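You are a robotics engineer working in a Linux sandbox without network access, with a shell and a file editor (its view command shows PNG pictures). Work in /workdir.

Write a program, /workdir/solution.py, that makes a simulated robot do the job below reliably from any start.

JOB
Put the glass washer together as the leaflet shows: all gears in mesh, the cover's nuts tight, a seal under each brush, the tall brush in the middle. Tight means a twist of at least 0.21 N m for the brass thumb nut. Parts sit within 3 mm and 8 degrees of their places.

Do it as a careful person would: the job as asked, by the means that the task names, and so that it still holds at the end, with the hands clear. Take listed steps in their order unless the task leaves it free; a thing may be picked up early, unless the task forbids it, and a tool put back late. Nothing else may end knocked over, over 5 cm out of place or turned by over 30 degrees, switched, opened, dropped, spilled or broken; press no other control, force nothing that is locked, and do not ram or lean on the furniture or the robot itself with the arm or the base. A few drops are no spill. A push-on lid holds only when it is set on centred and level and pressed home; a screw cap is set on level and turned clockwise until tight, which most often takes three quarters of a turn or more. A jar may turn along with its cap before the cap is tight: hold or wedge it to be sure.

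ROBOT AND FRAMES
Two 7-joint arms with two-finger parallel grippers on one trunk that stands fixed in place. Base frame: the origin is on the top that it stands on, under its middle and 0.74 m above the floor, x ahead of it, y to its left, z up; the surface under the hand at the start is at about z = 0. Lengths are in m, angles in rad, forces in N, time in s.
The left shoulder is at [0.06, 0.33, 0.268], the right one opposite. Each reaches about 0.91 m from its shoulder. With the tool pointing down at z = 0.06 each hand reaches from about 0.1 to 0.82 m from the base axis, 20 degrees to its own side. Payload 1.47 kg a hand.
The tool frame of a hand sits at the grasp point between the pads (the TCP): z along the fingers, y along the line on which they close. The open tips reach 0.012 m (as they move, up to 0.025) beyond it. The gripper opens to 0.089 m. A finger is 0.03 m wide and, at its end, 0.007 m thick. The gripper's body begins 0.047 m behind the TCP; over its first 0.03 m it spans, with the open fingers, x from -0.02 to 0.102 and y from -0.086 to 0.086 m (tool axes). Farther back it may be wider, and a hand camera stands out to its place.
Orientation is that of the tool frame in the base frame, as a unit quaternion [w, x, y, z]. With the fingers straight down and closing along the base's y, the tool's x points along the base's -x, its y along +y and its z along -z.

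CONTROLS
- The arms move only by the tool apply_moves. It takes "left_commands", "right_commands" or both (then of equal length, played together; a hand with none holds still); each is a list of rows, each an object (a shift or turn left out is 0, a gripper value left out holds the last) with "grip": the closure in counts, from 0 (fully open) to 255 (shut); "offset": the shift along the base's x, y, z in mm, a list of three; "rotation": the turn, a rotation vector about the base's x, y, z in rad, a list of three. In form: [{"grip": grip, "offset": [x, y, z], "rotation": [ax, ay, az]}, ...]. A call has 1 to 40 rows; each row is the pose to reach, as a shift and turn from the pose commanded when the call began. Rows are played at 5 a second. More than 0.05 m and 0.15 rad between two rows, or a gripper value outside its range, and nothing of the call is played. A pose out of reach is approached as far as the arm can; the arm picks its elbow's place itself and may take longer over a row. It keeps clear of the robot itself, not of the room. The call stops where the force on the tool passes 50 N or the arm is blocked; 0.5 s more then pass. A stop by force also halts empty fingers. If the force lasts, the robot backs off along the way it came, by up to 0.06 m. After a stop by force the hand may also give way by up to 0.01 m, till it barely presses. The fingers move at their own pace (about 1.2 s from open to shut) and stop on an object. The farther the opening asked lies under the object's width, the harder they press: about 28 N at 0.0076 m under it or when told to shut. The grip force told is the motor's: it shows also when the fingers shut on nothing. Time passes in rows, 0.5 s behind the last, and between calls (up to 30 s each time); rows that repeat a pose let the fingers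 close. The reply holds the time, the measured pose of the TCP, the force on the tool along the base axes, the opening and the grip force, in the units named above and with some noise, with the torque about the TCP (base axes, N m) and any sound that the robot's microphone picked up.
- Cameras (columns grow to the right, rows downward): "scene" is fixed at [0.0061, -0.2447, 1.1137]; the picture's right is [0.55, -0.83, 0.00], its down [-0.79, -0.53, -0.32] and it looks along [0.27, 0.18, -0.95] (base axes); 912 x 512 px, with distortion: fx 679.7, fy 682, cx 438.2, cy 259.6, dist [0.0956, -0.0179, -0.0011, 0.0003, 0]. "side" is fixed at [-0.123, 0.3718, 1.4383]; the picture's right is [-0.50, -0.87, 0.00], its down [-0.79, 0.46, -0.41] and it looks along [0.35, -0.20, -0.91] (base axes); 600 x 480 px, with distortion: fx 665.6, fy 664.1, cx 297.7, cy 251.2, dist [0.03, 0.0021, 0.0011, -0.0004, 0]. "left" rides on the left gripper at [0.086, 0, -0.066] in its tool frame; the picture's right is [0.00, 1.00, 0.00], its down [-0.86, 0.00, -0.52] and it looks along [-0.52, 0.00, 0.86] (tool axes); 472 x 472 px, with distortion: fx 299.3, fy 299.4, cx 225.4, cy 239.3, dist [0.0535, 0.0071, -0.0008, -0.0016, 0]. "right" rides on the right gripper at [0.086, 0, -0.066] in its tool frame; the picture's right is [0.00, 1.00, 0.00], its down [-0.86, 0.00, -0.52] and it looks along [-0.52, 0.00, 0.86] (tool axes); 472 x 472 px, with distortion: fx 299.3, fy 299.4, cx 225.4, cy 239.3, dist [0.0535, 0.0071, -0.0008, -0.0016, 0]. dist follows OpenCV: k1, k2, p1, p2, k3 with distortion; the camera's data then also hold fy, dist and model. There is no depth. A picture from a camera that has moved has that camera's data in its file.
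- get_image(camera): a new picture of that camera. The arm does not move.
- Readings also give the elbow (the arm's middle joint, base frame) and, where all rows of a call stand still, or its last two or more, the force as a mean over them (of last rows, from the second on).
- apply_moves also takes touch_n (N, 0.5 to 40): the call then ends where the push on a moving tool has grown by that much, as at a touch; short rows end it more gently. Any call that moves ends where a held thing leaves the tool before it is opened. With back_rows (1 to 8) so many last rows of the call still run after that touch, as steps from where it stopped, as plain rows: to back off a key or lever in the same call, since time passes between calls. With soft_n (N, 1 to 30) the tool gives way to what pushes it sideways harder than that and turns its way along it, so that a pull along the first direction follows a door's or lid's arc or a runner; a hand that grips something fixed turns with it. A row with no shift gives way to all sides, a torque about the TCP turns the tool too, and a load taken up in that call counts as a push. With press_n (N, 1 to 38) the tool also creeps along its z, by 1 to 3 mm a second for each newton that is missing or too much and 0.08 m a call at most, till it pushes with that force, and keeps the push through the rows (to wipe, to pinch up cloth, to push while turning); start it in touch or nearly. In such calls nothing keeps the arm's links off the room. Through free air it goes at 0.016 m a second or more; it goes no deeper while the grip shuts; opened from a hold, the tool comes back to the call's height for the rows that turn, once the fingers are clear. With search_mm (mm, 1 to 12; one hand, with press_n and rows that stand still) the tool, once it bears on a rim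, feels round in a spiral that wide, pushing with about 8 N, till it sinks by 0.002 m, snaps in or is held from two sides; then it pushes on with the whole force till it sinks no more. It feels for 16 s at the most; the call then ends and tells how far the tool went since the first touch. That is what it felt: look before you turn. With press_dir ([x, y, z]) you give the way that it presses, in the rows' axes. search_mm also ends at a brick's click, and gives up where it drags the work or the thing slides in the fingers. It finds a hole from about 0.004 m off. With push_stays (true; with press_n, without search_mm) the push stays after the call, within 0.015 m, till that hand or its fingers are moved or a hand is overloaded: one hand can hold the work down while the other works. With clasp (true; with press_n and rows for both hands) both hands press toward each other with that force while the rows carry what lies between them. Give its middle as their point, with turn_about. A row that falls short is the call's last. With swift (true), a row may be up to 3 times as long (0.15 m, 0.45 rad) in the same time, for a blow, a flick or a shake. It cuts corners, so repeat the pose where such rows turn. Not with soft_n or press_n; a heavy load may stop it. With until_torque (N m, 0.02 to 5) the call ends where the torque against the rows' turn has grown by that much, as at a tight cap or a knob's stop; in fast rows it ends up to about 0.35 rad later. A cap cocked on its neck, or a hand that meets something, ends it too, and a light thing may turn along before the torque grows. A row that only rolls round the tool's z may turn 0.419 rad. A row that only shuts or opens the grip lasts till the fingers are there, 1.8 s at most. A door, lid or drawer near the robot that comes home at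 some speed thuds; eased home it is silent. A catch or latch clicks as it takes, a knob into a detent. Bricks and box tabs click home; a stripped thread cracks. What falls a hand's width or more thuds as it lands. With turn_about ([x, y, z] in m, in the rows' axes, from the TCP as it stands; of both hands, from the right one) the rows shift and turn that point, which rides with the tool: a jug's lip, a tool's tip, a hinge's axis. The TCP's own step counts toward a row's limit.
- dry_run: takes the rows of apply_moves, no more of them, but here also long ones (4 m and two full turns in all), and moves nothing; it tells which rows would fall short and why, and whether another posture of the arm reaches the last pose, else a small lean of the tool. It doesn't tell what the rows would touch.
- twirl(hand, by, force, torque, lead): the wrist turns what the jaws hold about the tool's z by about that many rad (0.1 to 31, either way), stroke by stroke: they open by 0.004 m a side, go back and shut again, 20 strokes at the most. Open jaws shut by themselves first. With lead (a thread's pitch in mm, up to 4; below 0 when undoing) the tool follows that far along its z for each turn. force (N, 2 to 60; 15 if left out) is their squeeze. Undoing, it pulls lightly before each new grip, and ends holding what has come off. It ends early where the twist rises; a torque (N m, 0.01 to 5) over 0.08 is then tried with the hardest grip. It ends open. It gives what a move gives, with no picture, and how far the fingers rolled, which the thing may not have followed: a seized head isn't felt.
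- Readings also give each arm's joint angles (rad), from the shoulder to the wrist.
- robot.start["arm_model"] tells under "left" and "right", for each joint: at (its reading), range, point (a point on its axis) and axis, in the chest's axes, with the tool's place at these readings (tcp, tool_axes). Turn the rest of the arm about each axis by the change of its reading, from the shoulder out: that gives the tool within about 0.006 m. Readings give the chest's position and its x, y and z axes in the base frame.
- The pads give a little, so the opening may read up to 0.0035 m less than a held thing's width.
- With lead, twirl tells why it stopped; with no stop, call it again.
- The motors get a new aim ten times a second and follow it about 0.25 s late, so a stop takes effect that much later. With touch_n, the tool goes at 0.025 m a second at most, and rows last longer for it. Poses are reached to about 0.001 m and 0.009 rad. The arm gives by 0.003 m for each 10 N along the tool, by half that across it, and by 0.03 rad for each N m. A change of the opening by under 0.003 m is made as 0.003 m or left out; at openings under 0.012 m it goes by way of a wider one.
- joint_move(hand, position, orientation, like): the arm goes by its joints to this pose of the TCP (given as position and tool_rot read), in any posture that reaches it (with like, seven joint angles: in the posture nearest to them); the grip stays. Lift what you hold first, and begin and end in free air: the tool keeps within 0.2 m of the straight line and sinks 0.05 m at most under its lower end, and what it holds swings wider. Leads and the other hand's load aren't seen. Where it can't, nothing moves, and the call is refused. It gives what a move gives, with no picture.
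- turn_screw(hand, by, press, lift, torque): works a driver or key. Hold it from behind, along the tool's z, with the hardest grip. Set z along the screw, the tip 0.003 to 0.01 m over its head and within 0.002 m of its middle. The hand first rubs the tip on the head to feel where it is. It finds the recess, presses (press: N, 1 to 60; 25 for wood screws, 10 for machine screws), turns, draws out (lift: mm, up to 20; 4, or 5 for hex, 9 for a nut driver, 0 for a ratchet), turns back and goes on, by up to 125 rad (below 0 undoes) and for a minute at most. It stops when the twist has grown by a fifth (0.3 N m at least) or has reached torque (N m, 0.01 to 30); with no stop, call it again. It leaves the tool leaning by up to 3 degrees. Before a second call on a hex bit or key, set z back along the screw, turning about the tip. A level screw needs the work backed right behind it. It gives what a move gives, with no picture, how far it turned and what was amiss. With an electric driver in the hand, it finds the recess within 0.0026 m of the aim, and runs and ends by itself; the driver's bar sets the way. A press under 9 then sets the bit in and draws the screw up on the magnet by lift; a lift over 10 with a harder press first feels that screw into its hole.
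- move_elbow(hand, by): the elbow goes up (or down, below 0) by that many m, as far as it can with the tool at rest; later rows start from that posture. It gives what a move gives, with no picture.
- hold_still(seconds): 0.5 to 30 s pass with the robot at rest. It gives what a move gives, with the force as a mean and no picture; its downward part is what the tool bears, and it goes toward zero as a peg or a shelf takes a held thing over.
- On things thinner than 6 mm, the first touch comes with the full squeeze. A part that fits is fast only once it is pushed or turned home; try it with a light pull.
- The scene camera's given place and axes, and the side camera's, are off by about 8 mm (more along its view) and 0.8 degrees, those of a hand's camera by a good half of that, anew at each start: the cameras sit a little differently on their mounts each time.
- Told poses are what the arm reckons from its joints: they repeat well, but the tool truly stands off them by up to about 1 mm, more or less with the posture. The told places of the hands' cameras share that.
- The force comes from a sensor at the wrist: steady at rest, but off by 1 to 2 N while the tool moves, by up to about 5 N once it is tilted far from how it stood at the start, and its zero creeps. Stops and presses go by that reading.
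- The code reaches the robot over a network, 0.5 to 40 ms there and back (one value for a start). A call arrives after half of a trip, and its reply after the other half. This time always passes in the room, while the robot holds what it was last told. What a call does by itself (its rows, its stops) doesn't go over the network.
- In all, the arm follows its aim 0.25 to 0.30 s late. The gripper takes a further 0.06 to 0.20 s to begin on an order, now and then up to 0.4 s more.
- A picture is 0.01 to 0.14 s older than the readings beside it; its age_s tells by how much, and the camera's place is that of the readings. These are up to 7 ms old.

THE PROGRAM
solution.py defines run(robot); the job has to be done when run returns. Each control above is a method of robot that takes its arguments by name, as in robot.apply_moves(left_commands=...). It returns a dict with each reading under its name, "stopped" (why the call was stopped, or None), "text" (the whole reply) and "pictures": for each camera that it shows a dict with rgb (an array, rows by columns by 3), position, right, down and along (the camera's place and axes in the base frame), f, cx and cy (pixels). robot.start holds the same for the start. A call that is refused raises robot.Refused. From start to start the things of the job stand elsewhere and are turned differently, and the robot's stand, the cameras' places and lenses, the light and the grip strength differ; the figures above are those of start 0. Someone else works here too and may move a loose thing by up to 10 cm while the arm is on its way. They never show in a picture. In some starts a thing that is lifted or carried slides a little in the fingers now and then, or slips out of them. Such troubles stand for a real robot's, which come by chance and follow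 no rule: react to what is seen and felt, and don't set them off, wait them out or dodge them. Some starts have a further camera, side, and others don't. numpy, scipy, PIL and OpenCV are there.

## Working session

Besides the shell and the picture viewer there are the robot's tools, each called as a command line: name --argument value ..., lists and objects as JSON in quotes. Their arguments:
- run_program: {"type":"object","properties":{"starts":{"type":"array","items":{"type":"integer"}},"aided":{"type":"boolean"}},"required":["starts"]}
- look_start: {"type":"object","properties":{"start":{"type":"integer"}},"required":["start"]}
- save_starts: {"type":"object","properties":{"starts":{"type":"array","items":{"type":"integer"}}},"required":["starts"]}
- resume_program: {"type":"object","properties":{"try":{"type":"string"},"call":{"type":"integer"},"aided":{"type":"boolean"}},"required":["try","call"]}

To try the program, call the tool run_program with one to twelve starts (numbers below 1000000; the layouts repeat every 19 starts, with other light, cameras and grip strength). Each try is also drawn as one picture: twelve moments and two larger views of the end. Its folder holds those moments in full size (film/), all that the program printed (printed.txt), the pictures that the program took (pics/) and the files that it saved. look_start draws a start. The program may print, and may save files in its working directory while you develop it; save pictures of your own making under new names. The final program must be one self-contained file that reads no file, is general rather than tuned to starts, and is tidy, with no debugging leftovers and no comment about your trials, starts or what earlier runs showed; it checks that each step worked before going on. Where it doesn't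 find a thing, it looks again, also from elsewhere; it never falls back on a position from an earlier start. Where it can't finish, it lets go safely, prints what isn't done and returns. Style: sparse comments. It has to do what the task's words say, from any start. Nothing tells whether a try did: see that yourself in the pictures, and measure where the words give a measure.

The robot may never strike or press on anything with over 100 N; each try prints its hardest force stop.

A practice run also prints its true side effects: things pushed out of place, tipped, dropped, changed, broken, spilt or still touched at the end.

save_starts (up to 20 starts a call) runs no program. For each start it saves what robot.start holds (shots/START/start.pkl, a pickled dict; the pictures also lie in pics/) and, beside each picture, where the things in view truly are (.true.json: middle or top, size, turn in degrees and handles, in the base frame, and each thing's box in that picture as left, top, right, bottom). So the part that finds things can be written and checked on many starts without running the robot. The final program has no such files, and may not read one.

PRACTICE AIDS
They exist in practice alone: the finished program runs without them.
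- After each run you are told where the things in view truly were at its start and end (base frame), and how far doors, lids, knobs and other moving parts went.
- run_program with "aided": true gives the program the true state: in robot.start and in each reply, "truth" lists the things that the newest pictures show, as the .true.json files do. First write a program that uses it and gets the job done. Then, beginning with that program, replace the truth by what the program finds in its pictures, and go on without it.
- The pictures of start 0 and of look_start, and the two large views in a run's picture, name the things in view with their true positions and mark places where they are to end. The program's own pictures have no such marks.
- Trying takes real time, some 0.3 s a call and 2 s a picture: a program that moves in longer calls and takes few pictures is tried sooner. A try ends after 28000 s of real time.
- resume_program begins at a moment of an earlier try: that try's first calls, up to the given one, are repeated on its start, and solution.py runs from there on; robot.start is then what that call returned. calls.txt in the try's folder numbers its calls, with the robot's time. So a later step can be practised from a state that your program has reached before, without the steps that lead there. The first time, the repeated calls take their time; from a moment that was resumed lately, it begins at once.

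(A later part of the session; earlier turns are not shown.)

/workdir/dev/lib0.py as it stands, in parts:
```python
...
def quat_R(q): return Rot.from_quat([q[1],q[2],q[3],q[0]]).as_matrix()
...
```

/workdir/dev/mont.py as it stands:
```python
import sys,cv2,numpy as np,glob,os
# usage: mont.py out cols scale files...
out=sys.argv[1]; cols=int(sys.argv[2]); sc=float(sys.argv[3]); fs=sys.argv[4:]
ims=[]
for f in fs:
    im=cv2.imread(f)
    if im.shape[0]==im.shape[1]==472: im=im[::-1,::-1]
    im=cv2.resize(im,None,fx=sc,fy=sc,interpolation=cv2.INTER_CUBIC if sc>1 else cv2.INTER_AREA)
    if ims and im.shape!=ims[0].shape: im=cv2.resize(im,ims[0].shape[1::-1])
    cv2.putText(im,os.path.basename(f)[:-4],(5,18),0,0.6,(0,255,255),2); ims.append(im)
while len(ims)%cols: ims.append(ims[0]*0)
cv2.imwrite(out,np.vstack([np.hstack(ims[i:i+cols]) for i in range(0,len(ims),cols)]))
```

```bash
cd /workdir; grep -v DRY runs/004_start0/printed.txt | sed -e 's/gap.*F/F/; s/None \[\]//' | head -62; P=runs/004_start0/pics; python3 dev/mont.py /tmp/a.png 8 0.52 $(ls $P/*_{right,left}.png | sort | tail -n +3)
```

```text
left t 3.2 go [0.38 0.33 0.3 ] at [0.3795 0.3301 0.2998] rot err 0.0053 F [0.1 0.2 0.2] q [0.101, -0.55, -0.08, 2.339, -0.04, 1.351, -1.527] 
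right t 6.3 go [ 0.38 -0.29  0.28] at [ 0.3798 -0.2904  0.2797] rot err 0.0028 F [ 0.1 -0.1 -0.2] q [0.764, -0.63, -0.503, 2.379, -0.297, 1.339, -1.154] 
right t 7.3 go [ 0.38 -0.29  0.28] at [ 0.38   -0.2902  0.2799] rot err 0.0040 F [ 0.2 -0.3 -0.2] q [0.766, -0.63, -0.503, 2.377, -0.297, 1.339, -1.155] 
right t 8.2 go [ 0.38 -0.29  0.28] at [ 0.3799 -0.2902  0.2799] rot err 0.0040 F [0.4 0.  0. ] q [0.766, -0.63, -0.503, 2.377, -0.297, 1.339, -1.155] 
right t 9.2 go [ 0.3803 -0.29    0.28  ] at [ 0.3799 -0.2902  0.2799] rot err 0.0040 F [0.1 0.  0.1] q [0.766, -0.63, -0.503, 2.377, -0.297, 1.339, -1.155] 
right t 10.2 go [ 0.3806 -0.29    0.28  ] at [ 0.3799 -0.2902  0.2799] rot err 0.0040 F [ 0.  -0.2 -0.2] q [0.766, -0.63, -0.503, 2.377, -0.297, 1.339, -1.155] 
right t 11.1 go [ 0.3809 -0.29    0.28  ] at [ 0.3812 -0.2905  0.2797] rot err 0.0040 F [ 0.   0.2 -0.3] q [0.766, -0.625, -0.506, 2.374, -0.297, 1.337, -1.157] 
right t 12.1 go [ 0.3806 -0.29    0.28  ] at [ 0.3811 -0.2905  0.2797] rot err 0.0040 F [ 0.  -0.3 -0.2] q [0.766, -0.625, -0.506, 2.375, -0.297, 1.337, -1.157] 
right t 13.0 go [ 0.3803 -0.29    0.28  ] at [ 0.3797 -0.29    0.2798] rot err 0.0040 F [ 0.  -0.1 -0.1] q [0.766, -0.63, -0.503, 2.379, -0.297, 1.339, -1.155] 
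right t 14.0 go [ 0.38 -0.29  0.28] at [ 0.3797 -0.29    0.2798] rot err 0.0040 F [ 0.3 -0.1 -0.4] q [0.766, -0.63, -0.503, 2.379, -0.297, 1.339, -1.155] 
right t 14.9 go [ 0.38   -0.2895  0.28  ] at [ 0.3797 -0.29    0.2798] rot err 0.0040 F [ 0.3 -0.1  0. ] q [0.766, -0.63, -0.503, 2.379, -0.297, 1.339, -1.155] 
right t 15.9 go [ 0.38  -0.289  0.28 ] at [ 0.38   -0.2885  0.2798] rot err 0.0040 F [ 0.3  0.2 -0.1] q [0.768, -0.627, -0.501, 2.377, -0.295, 1.337, -1.154] 
right t 16.9 go [ 0.38   -0.2895  0.28  ] at [ 0.3795 -0.29    0.2797] rot err 0.0040 F [ 0.2  0.1 -0.1] q [0.766, -0.63, -0.503, 2.379, -0.297, 1.339, -1.155] 
right t 17.8 go [ 0.38 -0.29  0.28] at [ 0.3795 -0.2899  0.2797] rot err 0.0040 F [ 0.3  0.1 -0.3] q [0.766, -0.63, -0.503, 2.379, -0.297, 1.339, -1.155] 
right t 18.8 go [ 0.38   -0.29    0.2805] at [ 0.3797 -0.2899  0.2806] rot err 0.0040 F [-0.1 -0.1 -0.3] q [0.766, -0.63, -0.501, 2.375, -0.297, 1.342, -1.155] 
right t 19.7 go [ 0.38 -0.29  0.28] at [ 0.3797 -0.2899  0.2805] rot err 0.0040 F [ 0.2  0.1 -0.3] q [0.766, -0.63, -0.501, 2.375, -0.297, 1.342, -1.155] 
right t 20.7 go [ 0.38 -0.29  0.26] at [ 0.3791 -0.2903  0.2596] rot err 0.0040 F [0.1 0.2 0. ] q [0.757, -0.627, -0.515, 2.433, -0.307, 1.281, -1.155] 
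right t 21.6 go [ 0.38 -0.29  0.28] at [ 0.3795 -0.2901  0.28  ] rot err 0.0040 F [ 0.1 -0.1 -0.1] q [0.759, -0.628, -0.497, 2.379, -0.293, 1.339, -1.159] 
right t 23.8 go [ 0.5  -0.08  0.22] at [ 0.5    -0.0795  0.2196] rot err 0.0040 F [ 0.1 -0.3  0.3] q [0.93, 0.14, -0.435, 1.913, 0.065, 1.101, -1.101] 
right t 25.0 go [ 0.5  -0.08  0.22] at [ 0.4996 -0.0802  0.2198] rot err 0.0040 F [ 0.2 -0.1  0. ] q [0.93, 0.136, -0.435, 1.915, 0.063, 1.1, -1.101] 
right t 26.6 go [ 0.5  -0.08  0.22] at [ 0.4997 -0.0802  0.2198] rot err 0.0040 F [ 0.1 -0.1 -0.2] q [0.93, 0.138, -0.435, 1.915, 0.063, 1.1, -1.101] 
right t 28.2 go [ 0.5  -0.08  0.22] at [ 0.4997 -0.0802  0.2198] rot err 0.0040 F [ 0.1  0.1 -0.2] q [0.93, 0.138, -0.435, 1.915, 0.063, 1.1, -1.101] 
right t 29.8 go [ 0.5  -0.08  0.22] at [ 0.4997 -0.0802  0.2197] rot err 0.0040 F [ 0.  -0.2 -0.1] q [0.93, 0.138, -0.435, 1.915, 0.063, 1.1, -1.101] 
right t 31.4 go [ 0.5  -0.08  0.22] at [ 0.4997 -0.0802  0.2197] rot err 0.0040 F [-0.1 -0.2  0.1] q [0.93, 0.138, -0.435, 1.915, 0.063, 1.1, -1.101] 
right t 33.0 go [ 0.5  -0.08  0.22] at [ 0.4997 -0.0802  0.2197] rot err 0.0040 F [ 0.1 -0.2  0.1] q [0.93, 0.138, -0.435, 1.915, 0.063, 1.1, -1.101] 
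right t 34.8 go [ 0.5  -0.08  0.22] at [ 0.4997 -0.0802  0.2197] rot err 0.0040 F [ 0.  -0.2 -0.4] q [0.93, 0.138, -0.435, 1.915, 0.063, 1.1, -1.101] 
right t 37.2 go [ 0.5  -0.08  0.22] at [ 0.4997 -0.0802  0.2197] rot err 0.0040 F [ 0.  -0.1 -0.3] q [0.93, 0.138, -0.435, 1.915, 0.063, 1.1, -1.101] 
right t 40.0 go [0.28  0.054 0.22 ] at [0.2795 0.0539 0.2196] rot err 0.0020 F [ 0.2 -0.2  0.4] q [1.175, -0.082, -0.12, 2.155, -0.01, 1.065, -1.908] 
right t 41.4 go [0.28  0.054 0.125] at [0.2796 0.0539 0.125 ] rot err 0.0033 F [ 0.  -0.1 -0.2] q [1.155, 0.054, -0.105, 2.297, 0.01, 0.789, -1.923] 
right t 43.0 go [0.3095 0.0488 0.16  ] at [0.3096 0.049  0.1609] rot err 0.0019 F [-0.3 -0.4  0.4] q [1.089, 0.209, -0.29, 1.993, 0.44, 1.243, -2.375] 
right t 46.0 go [0.28  0.054 0.22 ] at [0.2793 0.0537 0.2206] rot err 0.0040 F [ 0.  -0.4 -0.2] q [1.183, -0.082, -0.129, 2.154, -0.012, 1.07, -0.506] 
right t 47.4 go [0.28  0.054 0.125] at [0.2795 0.0539 0.1257] rot err 0.0040 F [-0.1 -0.2  0. ] q [1.164, 0.054, -0.113, 2.295, 0.007, 0.792, -0.524] 
right t 49.0 go [0.28  0.024 0.16 ] at [0.2802 0.024  0.1601] rot err 0.0033 F [-0.1 -0.2  0.5] q [1.253, -0.278, -0.302, 2.658, 0.414, 0.424, -0.974] 
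right t 52.0 go [0.28  0.054 0.22 ] at [0.2793 0.054  0.2201] rot err 0.0020 F [ 0.4 -0.3 -0.2] q [0.902, -0.082, 0.147, 2.155, 0.012, 1.066, 0.867] 
right t 53.4 go [0.28  0.054 0.125] at [0.28   0.054  0.1246] rot err 0.0020 F [ 0.2 -0.3 -0.2] q [0.892, 0.056, 0.159, 2.297, -0.014, 0.787, 0.885] 
right t 55.0 go [0.2505 0.0488 0.16  ] at [0.2505 0.0488 0.1607] rot err 0.0043 F [ 0.2  0.3 -0.9] q [0.925, -0.182, 0.309, 2.52, -0.557, 0.648, 1.485] 
right t 58.0 go [0.28  0.054 0.22 ] at [0.2801 0.054  0.221 ] rot err 0.0037 F [ 0.4 -0.2 -0.1] q [0.794, -0.082, 0.25, 2.152, 0.024, 1.07, 2.257] 
right t 59.4 go [0.28  0.054 0.125] at [0.2798 0.0537 0.1248] rot err 0.0046 F [ 0.3 -0.3  0.1] q [0.789, 0.058, 0.264, 2.295, -0.021, 0.792, 2.29] 
right t 61.0 go [0.2697 0.0822 0.16  ] at [0.2694 0.082  0.1603] rot err 0.0062 F [ 0.7  0.  -0.9] q [1.038, 0.311, 0.218, 1.84, -0.337, 1.367, 2.616] 
right t 64.0 go [ 0.38 -0.29  0.28] at [ 0.3801 -0.2902  0.28  ] rot err 0.0034 F [-0.1 -0.3  0. ] q [0.545, -0.571, -0.337, 2.379, -0.185, 1.312, 2.403] 
right t 65.4 go [ 0.38 -0.29  0.19] at [ 0.3799 -0.2903  0.1895] rot err 0.0044 F [ 0.1 -0.2  0. ] q [0.543, -0.501, -0.389, 2.592, -0.216, 1.031, 2.405] 
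right t 68.2 go [ 0.38 -0.29  0.28] at [ 0.3798 -0.2902  0.2802] rot err 0.0029 F [-0.2 -0.1 -0.5] q [0.84, -0.654, -0.555, 2.374, -0.335, 1.356, 1.152] 
right t 69.6 go [ 0.38 -0.29  0.19] at [ 0.3799 -0.2905  0.1903] rot err 0.0020 F [ 0.2 -0.2  0. ] q [0.84, -0.595, -0.66, 2.583, -0.4, 1.084, 1.162] 
right t 72.4 go [ 0.38 -0.29  0.28] at [ 0.3793 -0.2901  0.2803] rot err 0.0040 F [ 0.  -0.2 -0.2] q [1.166, -0.82, -0.756, 2.354, -0.531, 1.464, -0.042] 
right t 73.8 go [ 0.38 -0.29  0.19] at [ 0.3798 -0.29    0.1902] rot err 0.0029 F [ 0.  -0.2  0. ] q [1.162, -0.787, -0.911, 2.553, -0.639, 1.218, -0.017] 
right t 77.0 go [ 0.38 -0.29  0.28] at [ 0.3799 -0.2902  0.2802] rot err 0.0048 F [ 0.  -0.2 -0.3] q [1.48, -1.08, -0.866, 2.32, -0.745, 1.667, -1.386] 
right t 78.4 go [ 0.38 -0.29  0.19] at [ 0.3795 -0.2899  0.1899] rot err 0.0041 F [ 0.1 -0.1  0.1] q [1.45, -1.133, -1.045, 2.519, -0.909, 1.489, -1.347] 
right t 80.0 go [ 0.38 -0.29  0.28] at [ 0.3792 -0.2903  0.2803] rot err 0.0054 F [-0.2 -0.4  0.8] q [1.548, -1.183, -1.07, 2.157, -0.524, 1.709, -1.489] 
left t 81.7 go [0.386 0.338 0.2  ] at [0.3858 0.3381 0.1997] rot err 0.0072 F [-0.3 -0.5  0.5] q [0.204, -0.473, -0.213, 2.564, -0.112, 1.049, -2.03] 
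left t 83.1 go [0.386 0.338 0.12 ] at [0.3866 0.3382 0.1198] rot err 0.0053 F [-0.2 -0.2  0.4] q [0.211, -0.323, -0.244, 2.698, -0.112, 0.761, -2.037] 
left t 86.3 go [0.386 0.338 0.2  ] at [0.386  0.3377 0.2004] rot err 0.0048 F [-0.5 -0.4  0.4] q [-0.049, -0.468, 0.023, 2.567, 0.014, 1.038, -0.559] 
left t 87.7 go [0.386 0.338 0.12 ] at [0.3862 0.3376 0.12  ] rot err 0.0020 F [-0.1 -0.2  0.4] q [-0.045, -0.316, 0.023, 2.702, 0.012, 0.754, -0.559] 
left t 90.9 go [0.386 0.338 0.2  ] at [0.3863 0.338  0.1999] rot err 0.0063 F [0.  0.1 0.3] q [-0.34, -0.489, 0.291, 2.567, 0.157, 1.047, 0.885] 
left t 92.3 go [0.386 0.338 0.12 ] at [0.3861 0.338  0.1204] rot err 0.0049 F [-0.2 -0.1  0.6] q [-0.342, -0.335, 0.328, 2.702, 0.155, 0.763, 0.899] 
left t 93.7 go [0.386 0.338 0.2  ] at [0.3857 0.3379 0.2002] rot err 0.0063 F [0.1 0.1 0.3] q [-0.332, -0.489, 0.283, 2.567, 0.154, 1.047, 0.885] 
left t 95.2 go [0.38 0.3  0.2 ] at [0.3803 0.3001 0.2004] rot err 0.0027 F [-0.1  0.2  0.3] q [-0.321, -0.703, 0.639, 2.717, -0.024, 0.885, 1.281] 
left t 97.8 go [0.34 0.33 0.33] at [0.3398 0.3299 0.3302] rot err 0.0049 F [-0.1  0.1  0.2] q [0.023, -0.684, -0.017, 2.339, -0.009, 1.485, 0.007] 
right t 102.0 go [ 0.34 -0.33  0.33] at [ 0.3396 -0.3304  0.3298] rot err 0.0066 F [-0.1 -0.2 -0.3] q [0.717, -0.798, -0.466, 2.321, -0.325, 1.564, 0.387] 
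```

View /tmp/a.png

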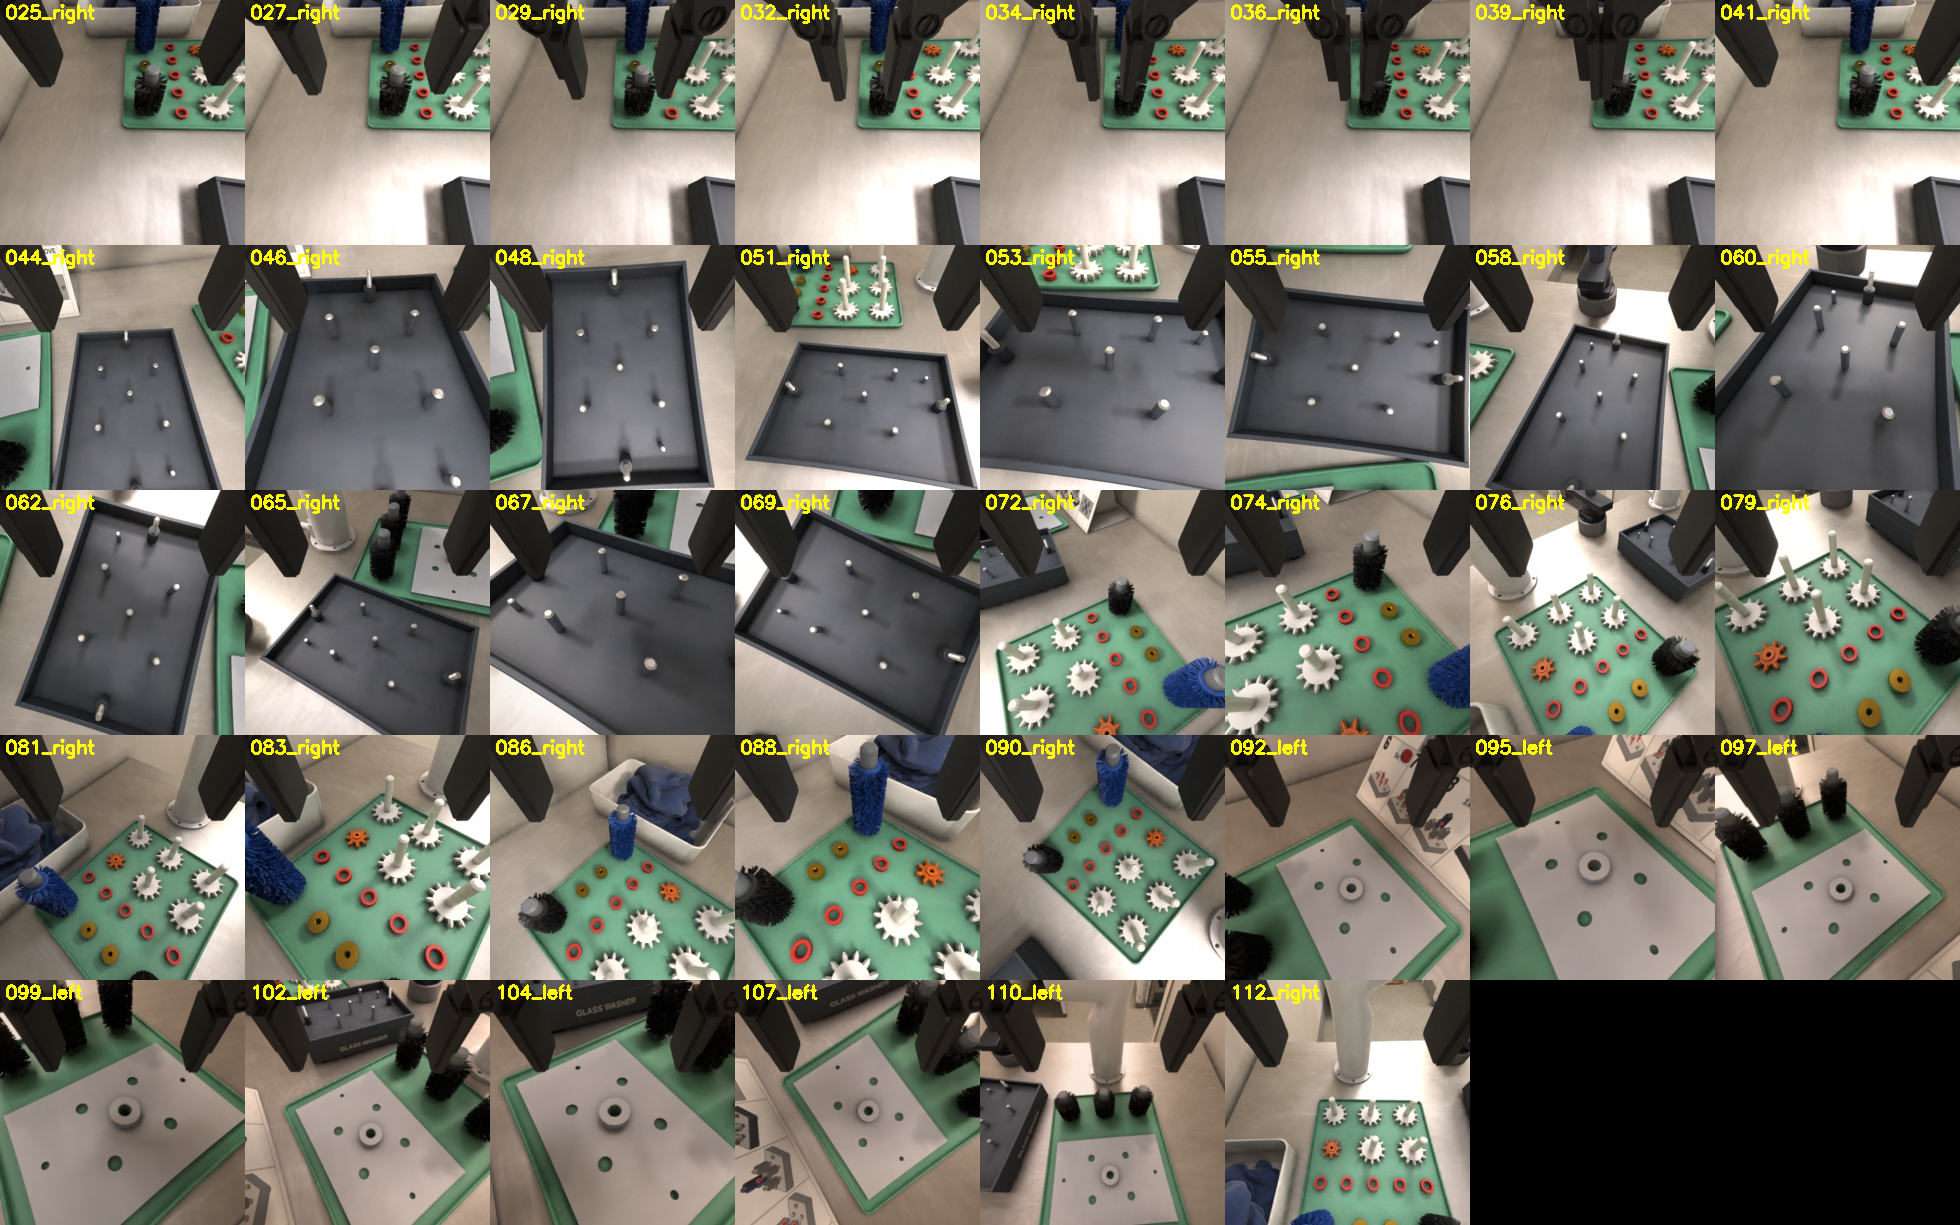

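```bash
cd /workdir; cat > dev/t1.py <<'EOF'
import pickle,numpy as np,sys
from lib0 import *
np.set_printoptions(precision=2,suppress=True,linewidth=150)
log=pickle.load(open('runs/004_start0/log.pkl','rb')); st=pickle.load(open('shots/0/start.pkl','rb'))
def fk(m,q):
    R=np.eye(3);t=np.zeros(3)
    for a,p,q0,qi in zip(m['axis'],m['point'],m['at'],q):
        a=np.array(a)/np.linalg.norm(a);p=np.array(p);r=Rot.from_rotvec(a*(qi-q0)).as_matrix()
        t=t+R@(p-r@p);R=R@r
    return R@np.array(m['tool_axes']).T,R@m['tcp']+t
for tag,h,p,r in log:
    R,t=fk(st['arm_model'][h],r[h+'_joint angles']); Rq=quat_R(r[h+'_tool_rot'])
    C=np.stack([p['right'],p['down'],p['along']],1)
    print(tag,h,1000*Rq.T@(p['position']-r[h+'_position']),1000*(Rq.T@C)[:2,2],1000*(t+r['chest position']-r[h+'_position']),1000*Rot.from_matrix(R@Rq.T).as_rotvec(),r[h+'_finger_gap'],r['chest position'],r['chest axes'][0],p['age_s'])
EOF
PYTHONPATH=dev python3 dev/t1.py
python3 -c "
import cv2,numpy as np
P='runs/004_start0/pics/'
def c(n,x,y,s=40): return cv2.resize(cv2.imread(P+n+'.png')[::-1,::-1][y-s:y+s,x-s:x+s],None,fx=6,fy=6,interpolation=cv2.INTER_NEAREST)
a=[c('046_right',250,205),c('046_right',143,305),c('053_right',128,290),c('067_right',252,205),c('079_right',203,315),c('079_right',300,365),c('099_left',240,250),c('039_right',215,175)]
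cv2.imwrite('/tmp/a.png',np.vstack([np.hstack(a[:4]),np.hstack(a[4:])]))"
```

```text
Traceback (most recent call last):
  File "/workdir/dev/t1.py", line 2, in <module>
    from lib0 import *
  File "/workdir/dev/lib0.py", line 1, in <module>
    import numpy as np, cv2, pickle, json
ModuleNotFoundError: No module named 'cv2'
```

View /tmp/a.png

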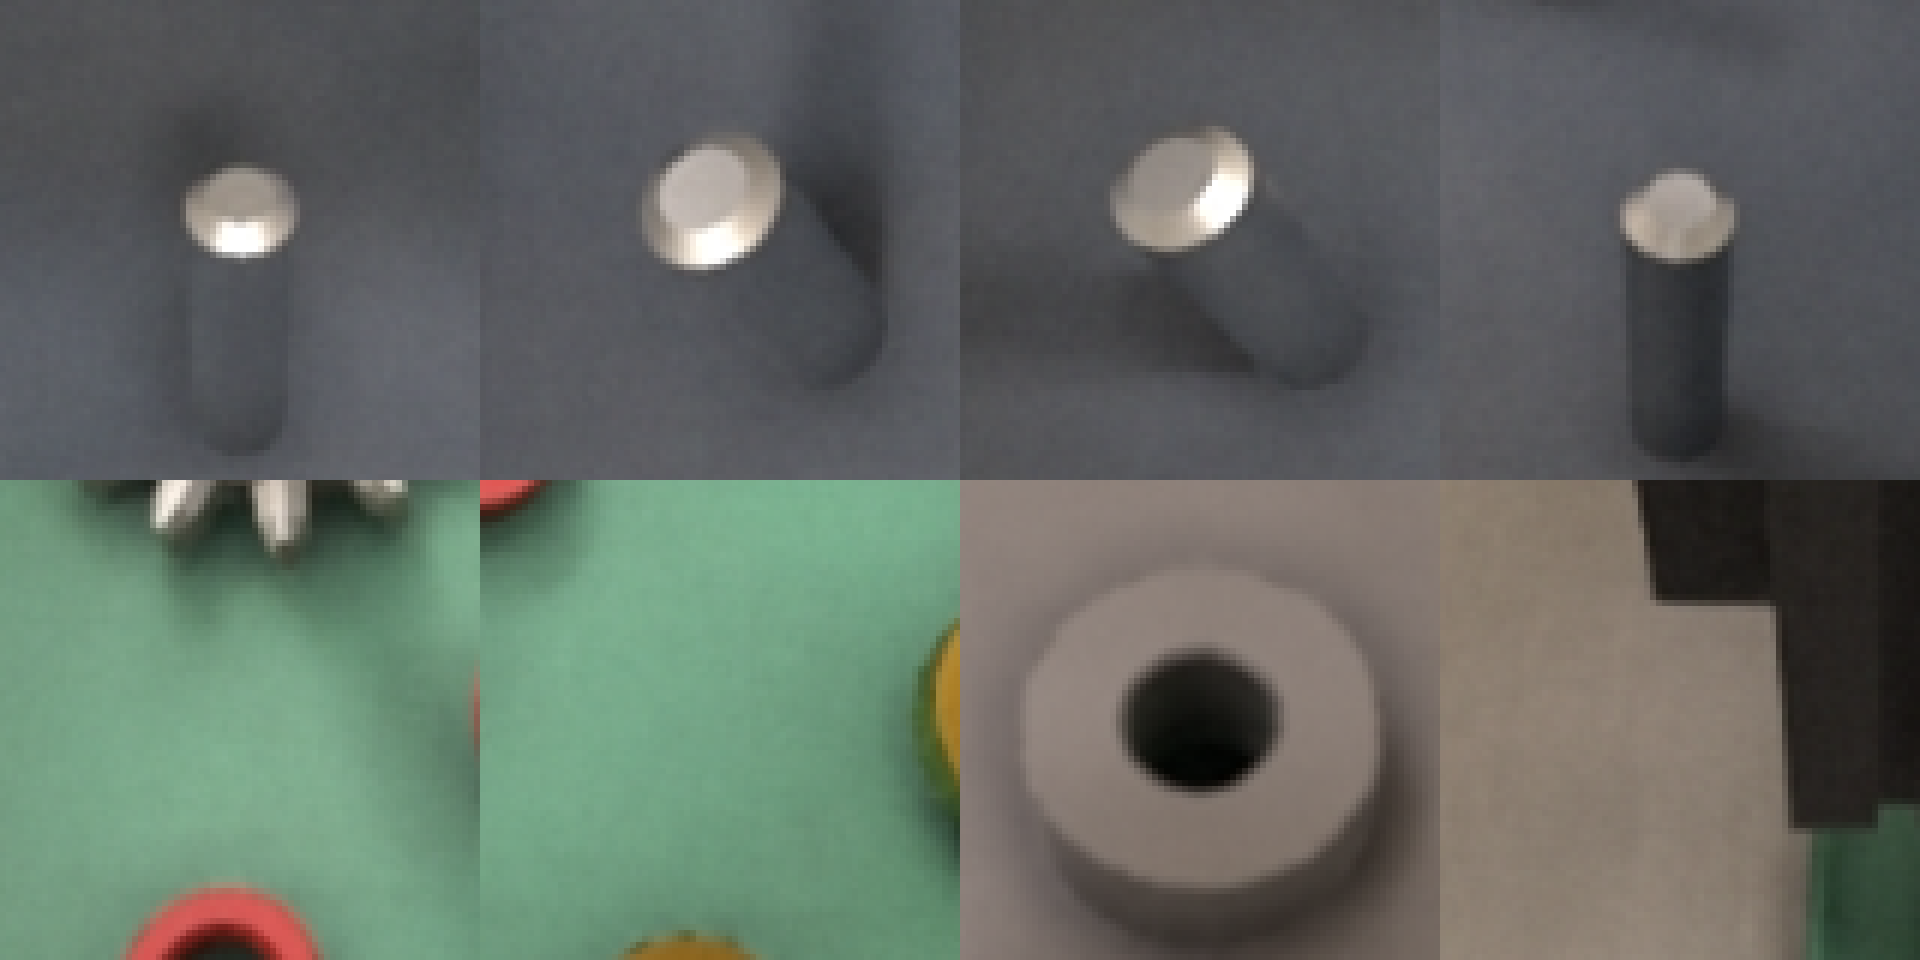

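```bash
cd /workdir; python3 dev/t1.py | cut -c1-170
```

```text
finger right [ 87.2   -0.17 -66.3 ] [-517.2    -1.38] [ 0.28 -0.09  0.51] [ 1.02 -1.13 -2.65] 0.0889 [-0.0001, 0.0001, 0.268] [1.0, 0.0, 0.0] 0.026
finger right [ 87.2   -0.27 -66.2 ] [-517.2    -1.38] [ 0.12 -0.17 -0.42] [-0.59  0.06 -2.65] 0.068 [-0.0001, 0.0001, 0.268] [1.0, 0.0, 0.0] 0.037
finger right [ 87.2   -0.27 -66.2 ] [-517.2    -1.38] [ 0.12 -0.17 -0.42] [-0.59  0.06 -2.65] 0.0468 [-0.0001, 0.0001, 0.268] [1.0, 0.0, 0.0] 0.039
finger right [ 87.2   -0.27 -66.3 ] [-517.2    -1.38] [ 0.12 -0.17 -0.32] [-0.59  0.06 -2.65] 0.0259 [-0.0001, 0.0001, 0.268] [1.0, 0.0, 0.0] 0.05
finger right [ 87.1   -0.17 -66.3 ] [-517.2    -1.28] [ 0.12 -0.17 -0.32] [-0.59  0.06 -2.65] 0.014 [-0.0001, 0.0001, 0.268] [1.0, 0.0, 0.0] 0.051
finger right [ 87.1   -0.17 -66.3 ] [-517.2    -1.28] [ 0.12 -0.17 -0.32] [-0.59  0.06 -2.65] 0.0061 [-0.0001, 0.0001, 0.268] [1.0, 0.0, 0.0] 0.053
finger right [ 87.1   -0.27 -66.3 ] [-517.2    -1.28] [ 0.12 -0.17 -0.32] [-0.59  0.06 -2.65] 0.0 [-0.0001, 0.0001, 0.268] [1.0, 0.0, 0.0] 0.031
finger right [ 87.1   -0.17 -66.2 ] [-517.2    -1.28] [ 0.12 -0.17 -0.32] [-0.59  0.06 -2.65] 0.0889 [-0.0001, 0.0001, 0.268] [1.0, 0.0, 0.0] 0.023
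base right [ 86.39   0.56 -66.48] [-516.38   -1.2 ] [-0.14  0.72  1.03] [ 1.2  -0.38  0.7 ] 0.0889 [-0.0001, 0.0001, 0.268] [1.0, 0.0, 0.0] 0.036
base right [ 86.97   0.6  -66.41] [-517.37   -0.55] [0.24 0.38 0.4 ] [ 0.24 -1.52  0.6 ] 0.0889 [-0.0001, 0.0001, 0.268] [1.0, 0.0, 0.0] 0.037
base right [ 86.92   0.43 -65.7 ] [-517.31   -0.79] [-0.33 -0.09 -0.16] [-0.97  0.6  -0.89] 0.0889 [-0.0001, 0.0001, 0.268] [1.0, 0.0, 0.0] 0.038
base right [ 86.81  -0.15 -66.45] [-515.78   -0.64] [ 0.24 -0.32  0.02] [ 1.95  0.54 -1.94] 0.0889 [-0.0001, 0.0001, 0.268] [1.0, 0.0, 0.0] 0.041
base right [ 86.91  -0.45 -66.15] [-515.78   -0.54] [0.33 0.42 0.24] [ 3.13 -1.43  2.11] 0.0889 [-0.0001, 0.0001, 0.268] [1.0, 0.0, 0.0] 0.042
base right [ 86.98  -0.5  -65.88] [-517.1   -1.2] [0.14 0.3  0.3 ] [ 1.26 -0.14 -0.57] 0.0889 [-0.0001, 0.0001, 0.268] [1.0, 0.0, 0.0] 0.02
base right [ 86.12  -0.49 -66.43] [-518.44   -0.65] [-0.08  0.26  0.32] [ 0.62 -0.15  1.3 ] 0.0889 [-0.0001, 0.0001, 0.268] [1.0, 0.0, 0.0] 0.023
base right [ 86.1   -0.39 -66.43] [-518.28   -0.42] [0.33 0.15 0.24] [ 1.36 -0.08  1.19] 0.0889 [-0.0001, 0.0001, 0.268] [1.0, 0.0, 0.0] 0.024
base right [ 86.12  -0.9  -66.47] [-517.72    0.91] [-0.03 -0.13 -0.22] [-1.56  0.05  1.37] 0.0889 [-0.0001, 0.0001, 0.268] [1.0, 0.0, 0.0] 0.036
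base right [ 86.03   0.14 -66.  ] [-517.03    0.58] [-0.37  0.06 -0.4 ] [-0.29  1.12 -0.14] 0.0889 [-0.0001, 0.0001, 0.268] [1.0, 0.0, 0.0] 0.038
base right [ 85.69   0.32 -66.64] [-516.24   -0.19] [-0.4   0.56  0.1 ] [-0.53 -1.98  2.56] 0.0889 [-0.0001, 0.0001, 0.268] [1.0, 0.0, 0.0] 0.05
base right [ 85.7   -0.11 -66.49] [-516.73    1.64] [ 0.42 -1.18 -0.75] [-3.65  1.57 -2.47] 0.0889 [-0.0001, 0.0001, 0.268] [1.0, 0.0, 0.0] 0.051
tray right [ 86.02   0.82 -66.05] [-516.73    0.91] [-0.03  0.24  0.48] [ 1.92 -1.39  0.14] 0.0889 [-0.0001, 0.0001, 0.268] [1.0, -0.0001, 0.0] 0.02
tray right [ 86.12   0.75 -66.4 ] [-517.27   -0.43] [-0.07  1.04  0.12] [-0.   -1.88  1.48] 0.0889 [-0.0001, 0.0001, 0.268] [1.0, 0.0, 0.0] 0.032
tray right [ 85.76  -0.18 -66.14] [-517.93   -1.18] [-0.57  0.39 -0.27] [0.58 0.56 0.22] 0.0889 [-0.0001, 0.0001, 0.268] [1.0, 0.0, 0.0] 0.034
tray right [ 85.77   0.3  -66.54] [-518.08   -0.22] [-0.6  -0.36 -0.17] [ 0.31  1.4  -0.4 ] 0.0889 [-0.0001, 0.0001, 0.268] [1.0, 0.0, 0.0] 0.045
tray right [ 86.86  -0.62 -66.17] [-518.43    0.17] [ 0.01 -0.01 -0.26] [-1.79  0.57 -0.55] 0.0889 [-0.0001, 0.0001, 0.268] [1.0, 0.0, 0.0] 0.048
tray right [ 86.83  -1.02 -66.46] [-517.15   -0.2 ] [ 0.29 -0.32  0.44] [ 0.4  -1.27 -3.76] 0.0889 [-0.0001, 0.0001, 0.268] [1.0, 0.0, 0.0] 0.039
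tray right [ 87.39   0.24 -66.14] [-517.8    -1.74] [-0.19  0.04 -0.51] [-1.52  0.63 -0.1 ] 0.0889 [-0.0001, 0.0001, 0.268] [1.0, 0.0, 0.0] 0.052
tray right [ 86.78  -0.06 -66.22] [-517.41   -0.27] [-0.03 -0.07  0.21] [ 0.68 -1.68 -1.25] 0.0889 [-0.0001, 0.0001, 0.268] [1.0, 0.0, 0.0] 0.053
tray right [ 87.01   0.1  -65.92] [-517.11   -1.77] [-0.06 -0.31 -0.25] [-2.8   0.36  0.58] 0.0889 [-0.0001, 0.0001, 0.268] [1.0, 0.0, 0.0] 0.031
cover left [ 86.12   0.77 -65.67] [-516.03   -1.02] [-0.52  0.63 -0.24] [-0.74 -0.5  -1.47] 0.0889 [-0.0001, 0.0001, 0.268] [1.0, 0.0, 0.0] 0.056
cover left [ 86.46   0.25 -65.84] [-516.87   -0.6 ] [-0.12  0.23  0.44] [-0.29 -2.42  1.33] 0.0889 [-0.0001, 0.0001, 0.268] [1.0, 0.0, 0.0] 0.024
cover left [ 86.32  -0.4  -65.42] [-518.79   -0.89] [ 0.48 -0.13  0.61] [ 1.48 -1.11 -1.52] 0.0889 [-0.0001, 0.0001, 0.268] [1.0, 0.0, 0.0] 0.037
cover left [ 86.34  -0.53 -65.73] [-517.23    0.59] [ 0.07 -0.34 -0.05] [-0.47  0.48 -3.27] 0.0889 [-0.0001, 0.0001, 0.268] [1.0, 0.0, 0.0] 0.038
cover left [ 86.73  -0.59 -65.69] [-518.43   -1.18] [-0.16  0.15  0.32] [-0.5   0.24  2.15] 0.0889 [-0.0001, 0.0001, 0.268] [1.0, 0.0, 0.0] 0.051
cover left [ 86.71  -0.32 -65.45] [-518.09    0.06] [-0.65 -0.01 -0.45] [-1.73  0.89 -0.4 ] 0.0889 [-0.0001, 0.0001, 0.268] [1.0, 0.0, 0.0] 0.052
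cover left [ 86.47  -0.18 -65.43] [-516.75   -0.4 ] [-0.02 -0.55 -0.18] [0.03 0.16 0.17] 0.0889 [-0.0001, 0.0001, 0.268] [1.0, 0.0, 0.0] 0.048
survey left [ 86.63  -0.41 -65.73] [-517.71   -0.14] [-0.1   0.2  -0.22] [0.31 0.6  0.42] 0.0889 [-0.0001, 0.0001, 0.268] [1.0, 0.0, 0.0] 0.05
survey right [ 86.06  -0.95 -66.47] [-518.2     0.52] [-0.11 -0.1   0.08] [-0.03  0.15  0.88] 0.0889 [-0.0001, 0.0001, 0.268] [1.0, 0.0, 0.0] 0.041
```

```bash
cd /workdir; cat > dev/meas.py <<'EOF'
import numpy as np, cv2, pickle
from scipy.spatial.transform import Rotation as Rot
from scipy.optimize import least_squares
np.set_printoptions(precision=2,suppress=True,linewidth=170)
def pose(R=np.eye(3),p=(0,0,0)):
    T=np.eye(4);T[:3,:3]=R;T[:3,3]=p;return T
def twist(v): return pose(Rot.from_rotvec(np.array(v[3:6])/1000).as_matrix(),v[:3])
def flat(x,y,z,a): return pose(Rot.from_rotvec([0,0,np.radians(a)]).as_matrix(),(x,y,z))
def ap(T,X): return np.asarray(X)@T[:3,:3].T+T[:3,3]
s=0.5172;c=np.sqrt(1-s*s)
MOUNT=pose(np.array([[0,1,0],[-c,0,-s],[-s,0,c]]).T,(86.4,0,-66))
class View:
    def __init__(v,pic,r=None,h=None):
        v.pic=pic; v.rgb=pic['rgb'].astype(np.float32); v.r=r
        v.told=pose(Rot.from_matrix(np.stack([pic['right'],pic['down'],pic['along']],1)).as_matrix(),1000*np.array(pic['position']))
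        v.T=v.told
        if r:
            q=r[h+'_tool_rot']; v.tool=pose(Rot.from_quat(q[1:]+q[:1]).as_matrix(),1000*np.array(r[h+'_position'])); v.gap=1000*r[h+'_finger_gap']
    def project(v,X,T=None):
        T=v.T if T is None else T; p=v.pic
        C=(np.asarray(X,float)-T[:3,3])@T[:3,:3]; z=np.maximum(C[...,2],1); x=C[...,0]/z;y=C[...,1]/z
        k1,k2,p1,p2,k3=p['dist']; r=np.minimum(x*x+y*y,4); g=1+r*(k1+r*(k2+r*k3))
        return np.stack([p['f']*(x*g+2*p1*x*y+p2*(r+2*x*x))+p['cx'],p['fy']*(y*g+p1*(r+2*y*y)+2*p2*x*y)+p['cy']],-1)
    def ray(v,px):
        p=v.pic;K=np.array([[p['f'],0,p['cx']],[0,p['fy'],p['cy']],[0,0,1]])
        u=cv2.undistortPoints(np.array(px,float).reshape(-1,1,2),K,np.array(p['dist'],float)).reshape(-1,2)
        return np.c_[u,np.ones(len(u))]@v.T[:3,:3].T
    def at(v,px,z):
        d=v.ray(px);o=v.T[:3,3];return o+d*((z-o[2])/d[:,2])[:,None]
    def ortho(v,T,half,res):
        g=np.arange(-half,half+res/2,res);X,Y=np.meshgrid(g,-g)
        px=v.project(ap(T,np.stack([X,Y,0*X],-1))).astype(np.float32)
        return cv2.remap(v.pic['rgb'],px[...,0],px[...,1],cv2.INTER_CUBIC)
def rings(*rz,n=36,c=(0,0)):
    a=np.arange(n)*2*np.pi/n
    return np.vstack([np.c_[c[0]+r*np.cos(a),c[1]+r*np.sin(a),np.full(n,z)] for r,z in rz])
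def outline(px,step=1.5):
    h=cv2.convexHull(px.astype(np.float32),returnPoints=False)[:,0]; j=np.roll(h,-1)
    d=px[j]-px[h];L=np.linalg.norm(d,axis=1);S=np.r_[0,np.cumsum(L)]
    u=np.arange(0,min(S[-1],1e5),step);k=np.searchsorted(S,u,'right')-1
    n=np.c_[d[k,1],-d[k,0]]/L[k,None]
    return h[k],j[k],((u-S[k])/L[k])[:,None],n
CH={'bright':(.33,.34,.33),'dark':(-.33,-.34,-.33),'red':(1,-1,0),'unred':(-1,1,0),'brass':(1,0,-1),'any':None}
def edges(v,p,n,ch,reach,thr=4):
    u=np.arange(-reach-1,reach+1.01,.25); q=(p[:,None]+n[:,None]*u[None,:,None]).astype(np.float32)
    pr=cv2.remap(v.rgb,q[...,0],q[...,1],cv2.INTER_CUBIC,borderMode=cv2.BORDER_REPLICATE)
    g=pr[:,:-6]-pr[:,6:]; u=u[3:-3]
    g=np.linalg.norm(g,axis=2)/1.7 if CH[ch] is None else g@np.array(CH[ch])
    k=np.argmax(g*np.exp(-.5*(u/reach/1.2)**2),1); i=np.arange(len(k))
    for _ in range(3):
        k=np.clip(k,1,len(u)-2); k=k+(g[i,k+1]>g[i,k])-1*(g[i,k-1]>g[i,k])
    ok=(k>0)&(k<len(u)-1); k=np.clip(k,1,len(u)-2)
    a,b,c=g[i,k-1],g[i,k],g[i,k+1]; off=u[k]+.25*np.clip(.5*(a-c)/np.minimum(a-2*b+c,-1e-6),-1,1)
    ok&=(b>thr)&(p.min(1)>3)&(p.max(1)<468)
    return off,ok
def finger_zone(p): return (p[:,1]>285)&((p[:,0]<150)|(p[:,0]>325))
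def fit(model,x0,sig,views,reaches=(5,3,2,1.5),verbose=True,skip=finger_zone):
    # model(x)-> list over views of (T,[(cloud,channel,[filter])])
    x=np.array(x0,float);x0=x.copy();sig=np.array(sig,float)
    for reach in reaches:
        obs=[]
        for v,(T,pcs) in zip(views,model(x)):
            I,J,U,N,M,K=[],[],[],[],[],[];o=0
            for k,pc in enumerate(pcs):
                px=v.project(pc[0],T);i,j,t,n=outline(px)
                if len(i):
                    X=pc[0][i]*(1-t)+pc[0][j]*t;p=v.project(X,T);keep=(p.min(1)>3)&(p.max(1)<468)&~skip(p)
                    if len(pc)>2: keep&=pc[2](X,p,n,i,j)
                    if keep.any():
                        i,j,t,n,p=i[keep],j[keep],t[keep],n[keep],p[keep]
                        off,ok=edges(v,p,n,pc[1],reach)
                        I.append(i[ok]+o);J.append(j[ok]+o);U.append(t[ok]);N.append(n[ok]);M.append((p+n*off[:,None])[ok]);K.append(np.full(ok.sum(),k))
                o+=len(px)
            obs.append([np.concatenate(a) for a in (I,J,U,N,M,K)] if I else None)
        def res(x,split=False):
            out=[]
            for v,(T,pcs),o in zip(views,model(x),obs):
                if o is None: out.append(np.zeros(0));continue
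                i,j,t,n,m,_=o;X=np.vstack([p[0] for p in pcs]);out.append(((v.project(X[i]*(1-t)+X[j]*t,T)-m)*n).sum(1))
            return out if split else np.concatenate(out)
        for it in range(2):
            r=res(x);Jm=np.stack([(res(x+1e-3*e)-r)/1e-3 for e in np.eye(len(x))],1);dx=0*x
            for _ in range(8):
                w=1/(1+((r+Jm@dx)/(reach/4))**2)
                dx=-np.linalg.solve(Jm.T@(Jm*w[:,None])+np.diag(sig**-2.),Jm.T@(w*r)+(x-x0)/sig**2)
            x=x+dx
    rs=res(x,True)
    if verbose: print('n',[len(r) for r in rs],'mad',np.array([1.48*np.median(abs(r)) if len(r) else 0 for r in rs]))
    fit.obs=obs
    return x
def draw(model,x,views,idx,out='/tmp/a.png',S=2,cols=2,crop=None):
    ims=[];m=model(x)
    for k in idx:
        v=views[k];T,pcs=m[k];im=cv2.resize(v.pic['rgb'][:,:,::-1],None,fx=S,fy=S,interpolation=cv2.INTER_CUBIC)
        for pc in pcs:
            i,j,t,n=outline(v.project(pc[0],T),2);p=v.project(pc[0][i]*(1-t)+pc[0][j]*t,T)
            for q in p: cv2.circle(im,tuple(int(a) for a in (q+.5)*S),1 if S>2 else 0,(0,255,255) if 0 else (255,0,255),-1)
        if crop:
            c=v.project(np.vstack([p[0] for p in pcs]),T);c=(c.min(0)+c.max(0))/2*S;im=cv2.getRectSubPix(im,(crop,crop),tuple(float(a) for a in np.clip(c,0,472*S-1)))
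        ims.append(im[::-1,::-1])
    while len(ims)%cols: ims.append(ims[0]*0)
    cv2.imwrite(out,np.vstack([np.hstack(ims[i:i+cols]) for i in range(0,len(ims),cols)]))
def load(f,tag,h=None): return [View(p,r,hh) for t,hh,p,r in pickle.load(open(f,'rb')) if t in tag.split() and h in(None,hh)]
EOF
cat > dev/t2.py <<'EOF'
from meas import *
B=load('runs/004_start0/log.pkl','base');Tr=load('runs/004_start0/log.pkl','tray')
Tb=flat(280,54,0,173)
ims=[B[k].ortho(Tb@flat(0,0,z,0),130,.4)[:,:,::-1] for k,z in((2,70),(5,70),(8,70),(0,70),(3,70),(6,70))]
for im in ims:
    for a in range(-120,121,20):
        im[int((130+a)/.4),::4]=(0,255,255);im[::4,int((130+a)/.4)]=(0,255,255)
cv2.imwrite('/tmp/a.png',np.vstack([np.hstack(ims[:3])[80:-80],np.hstack(ims[3:])[80:-80]]))
EOF
python3 dev/t2.py
```

```text
(no output)
```

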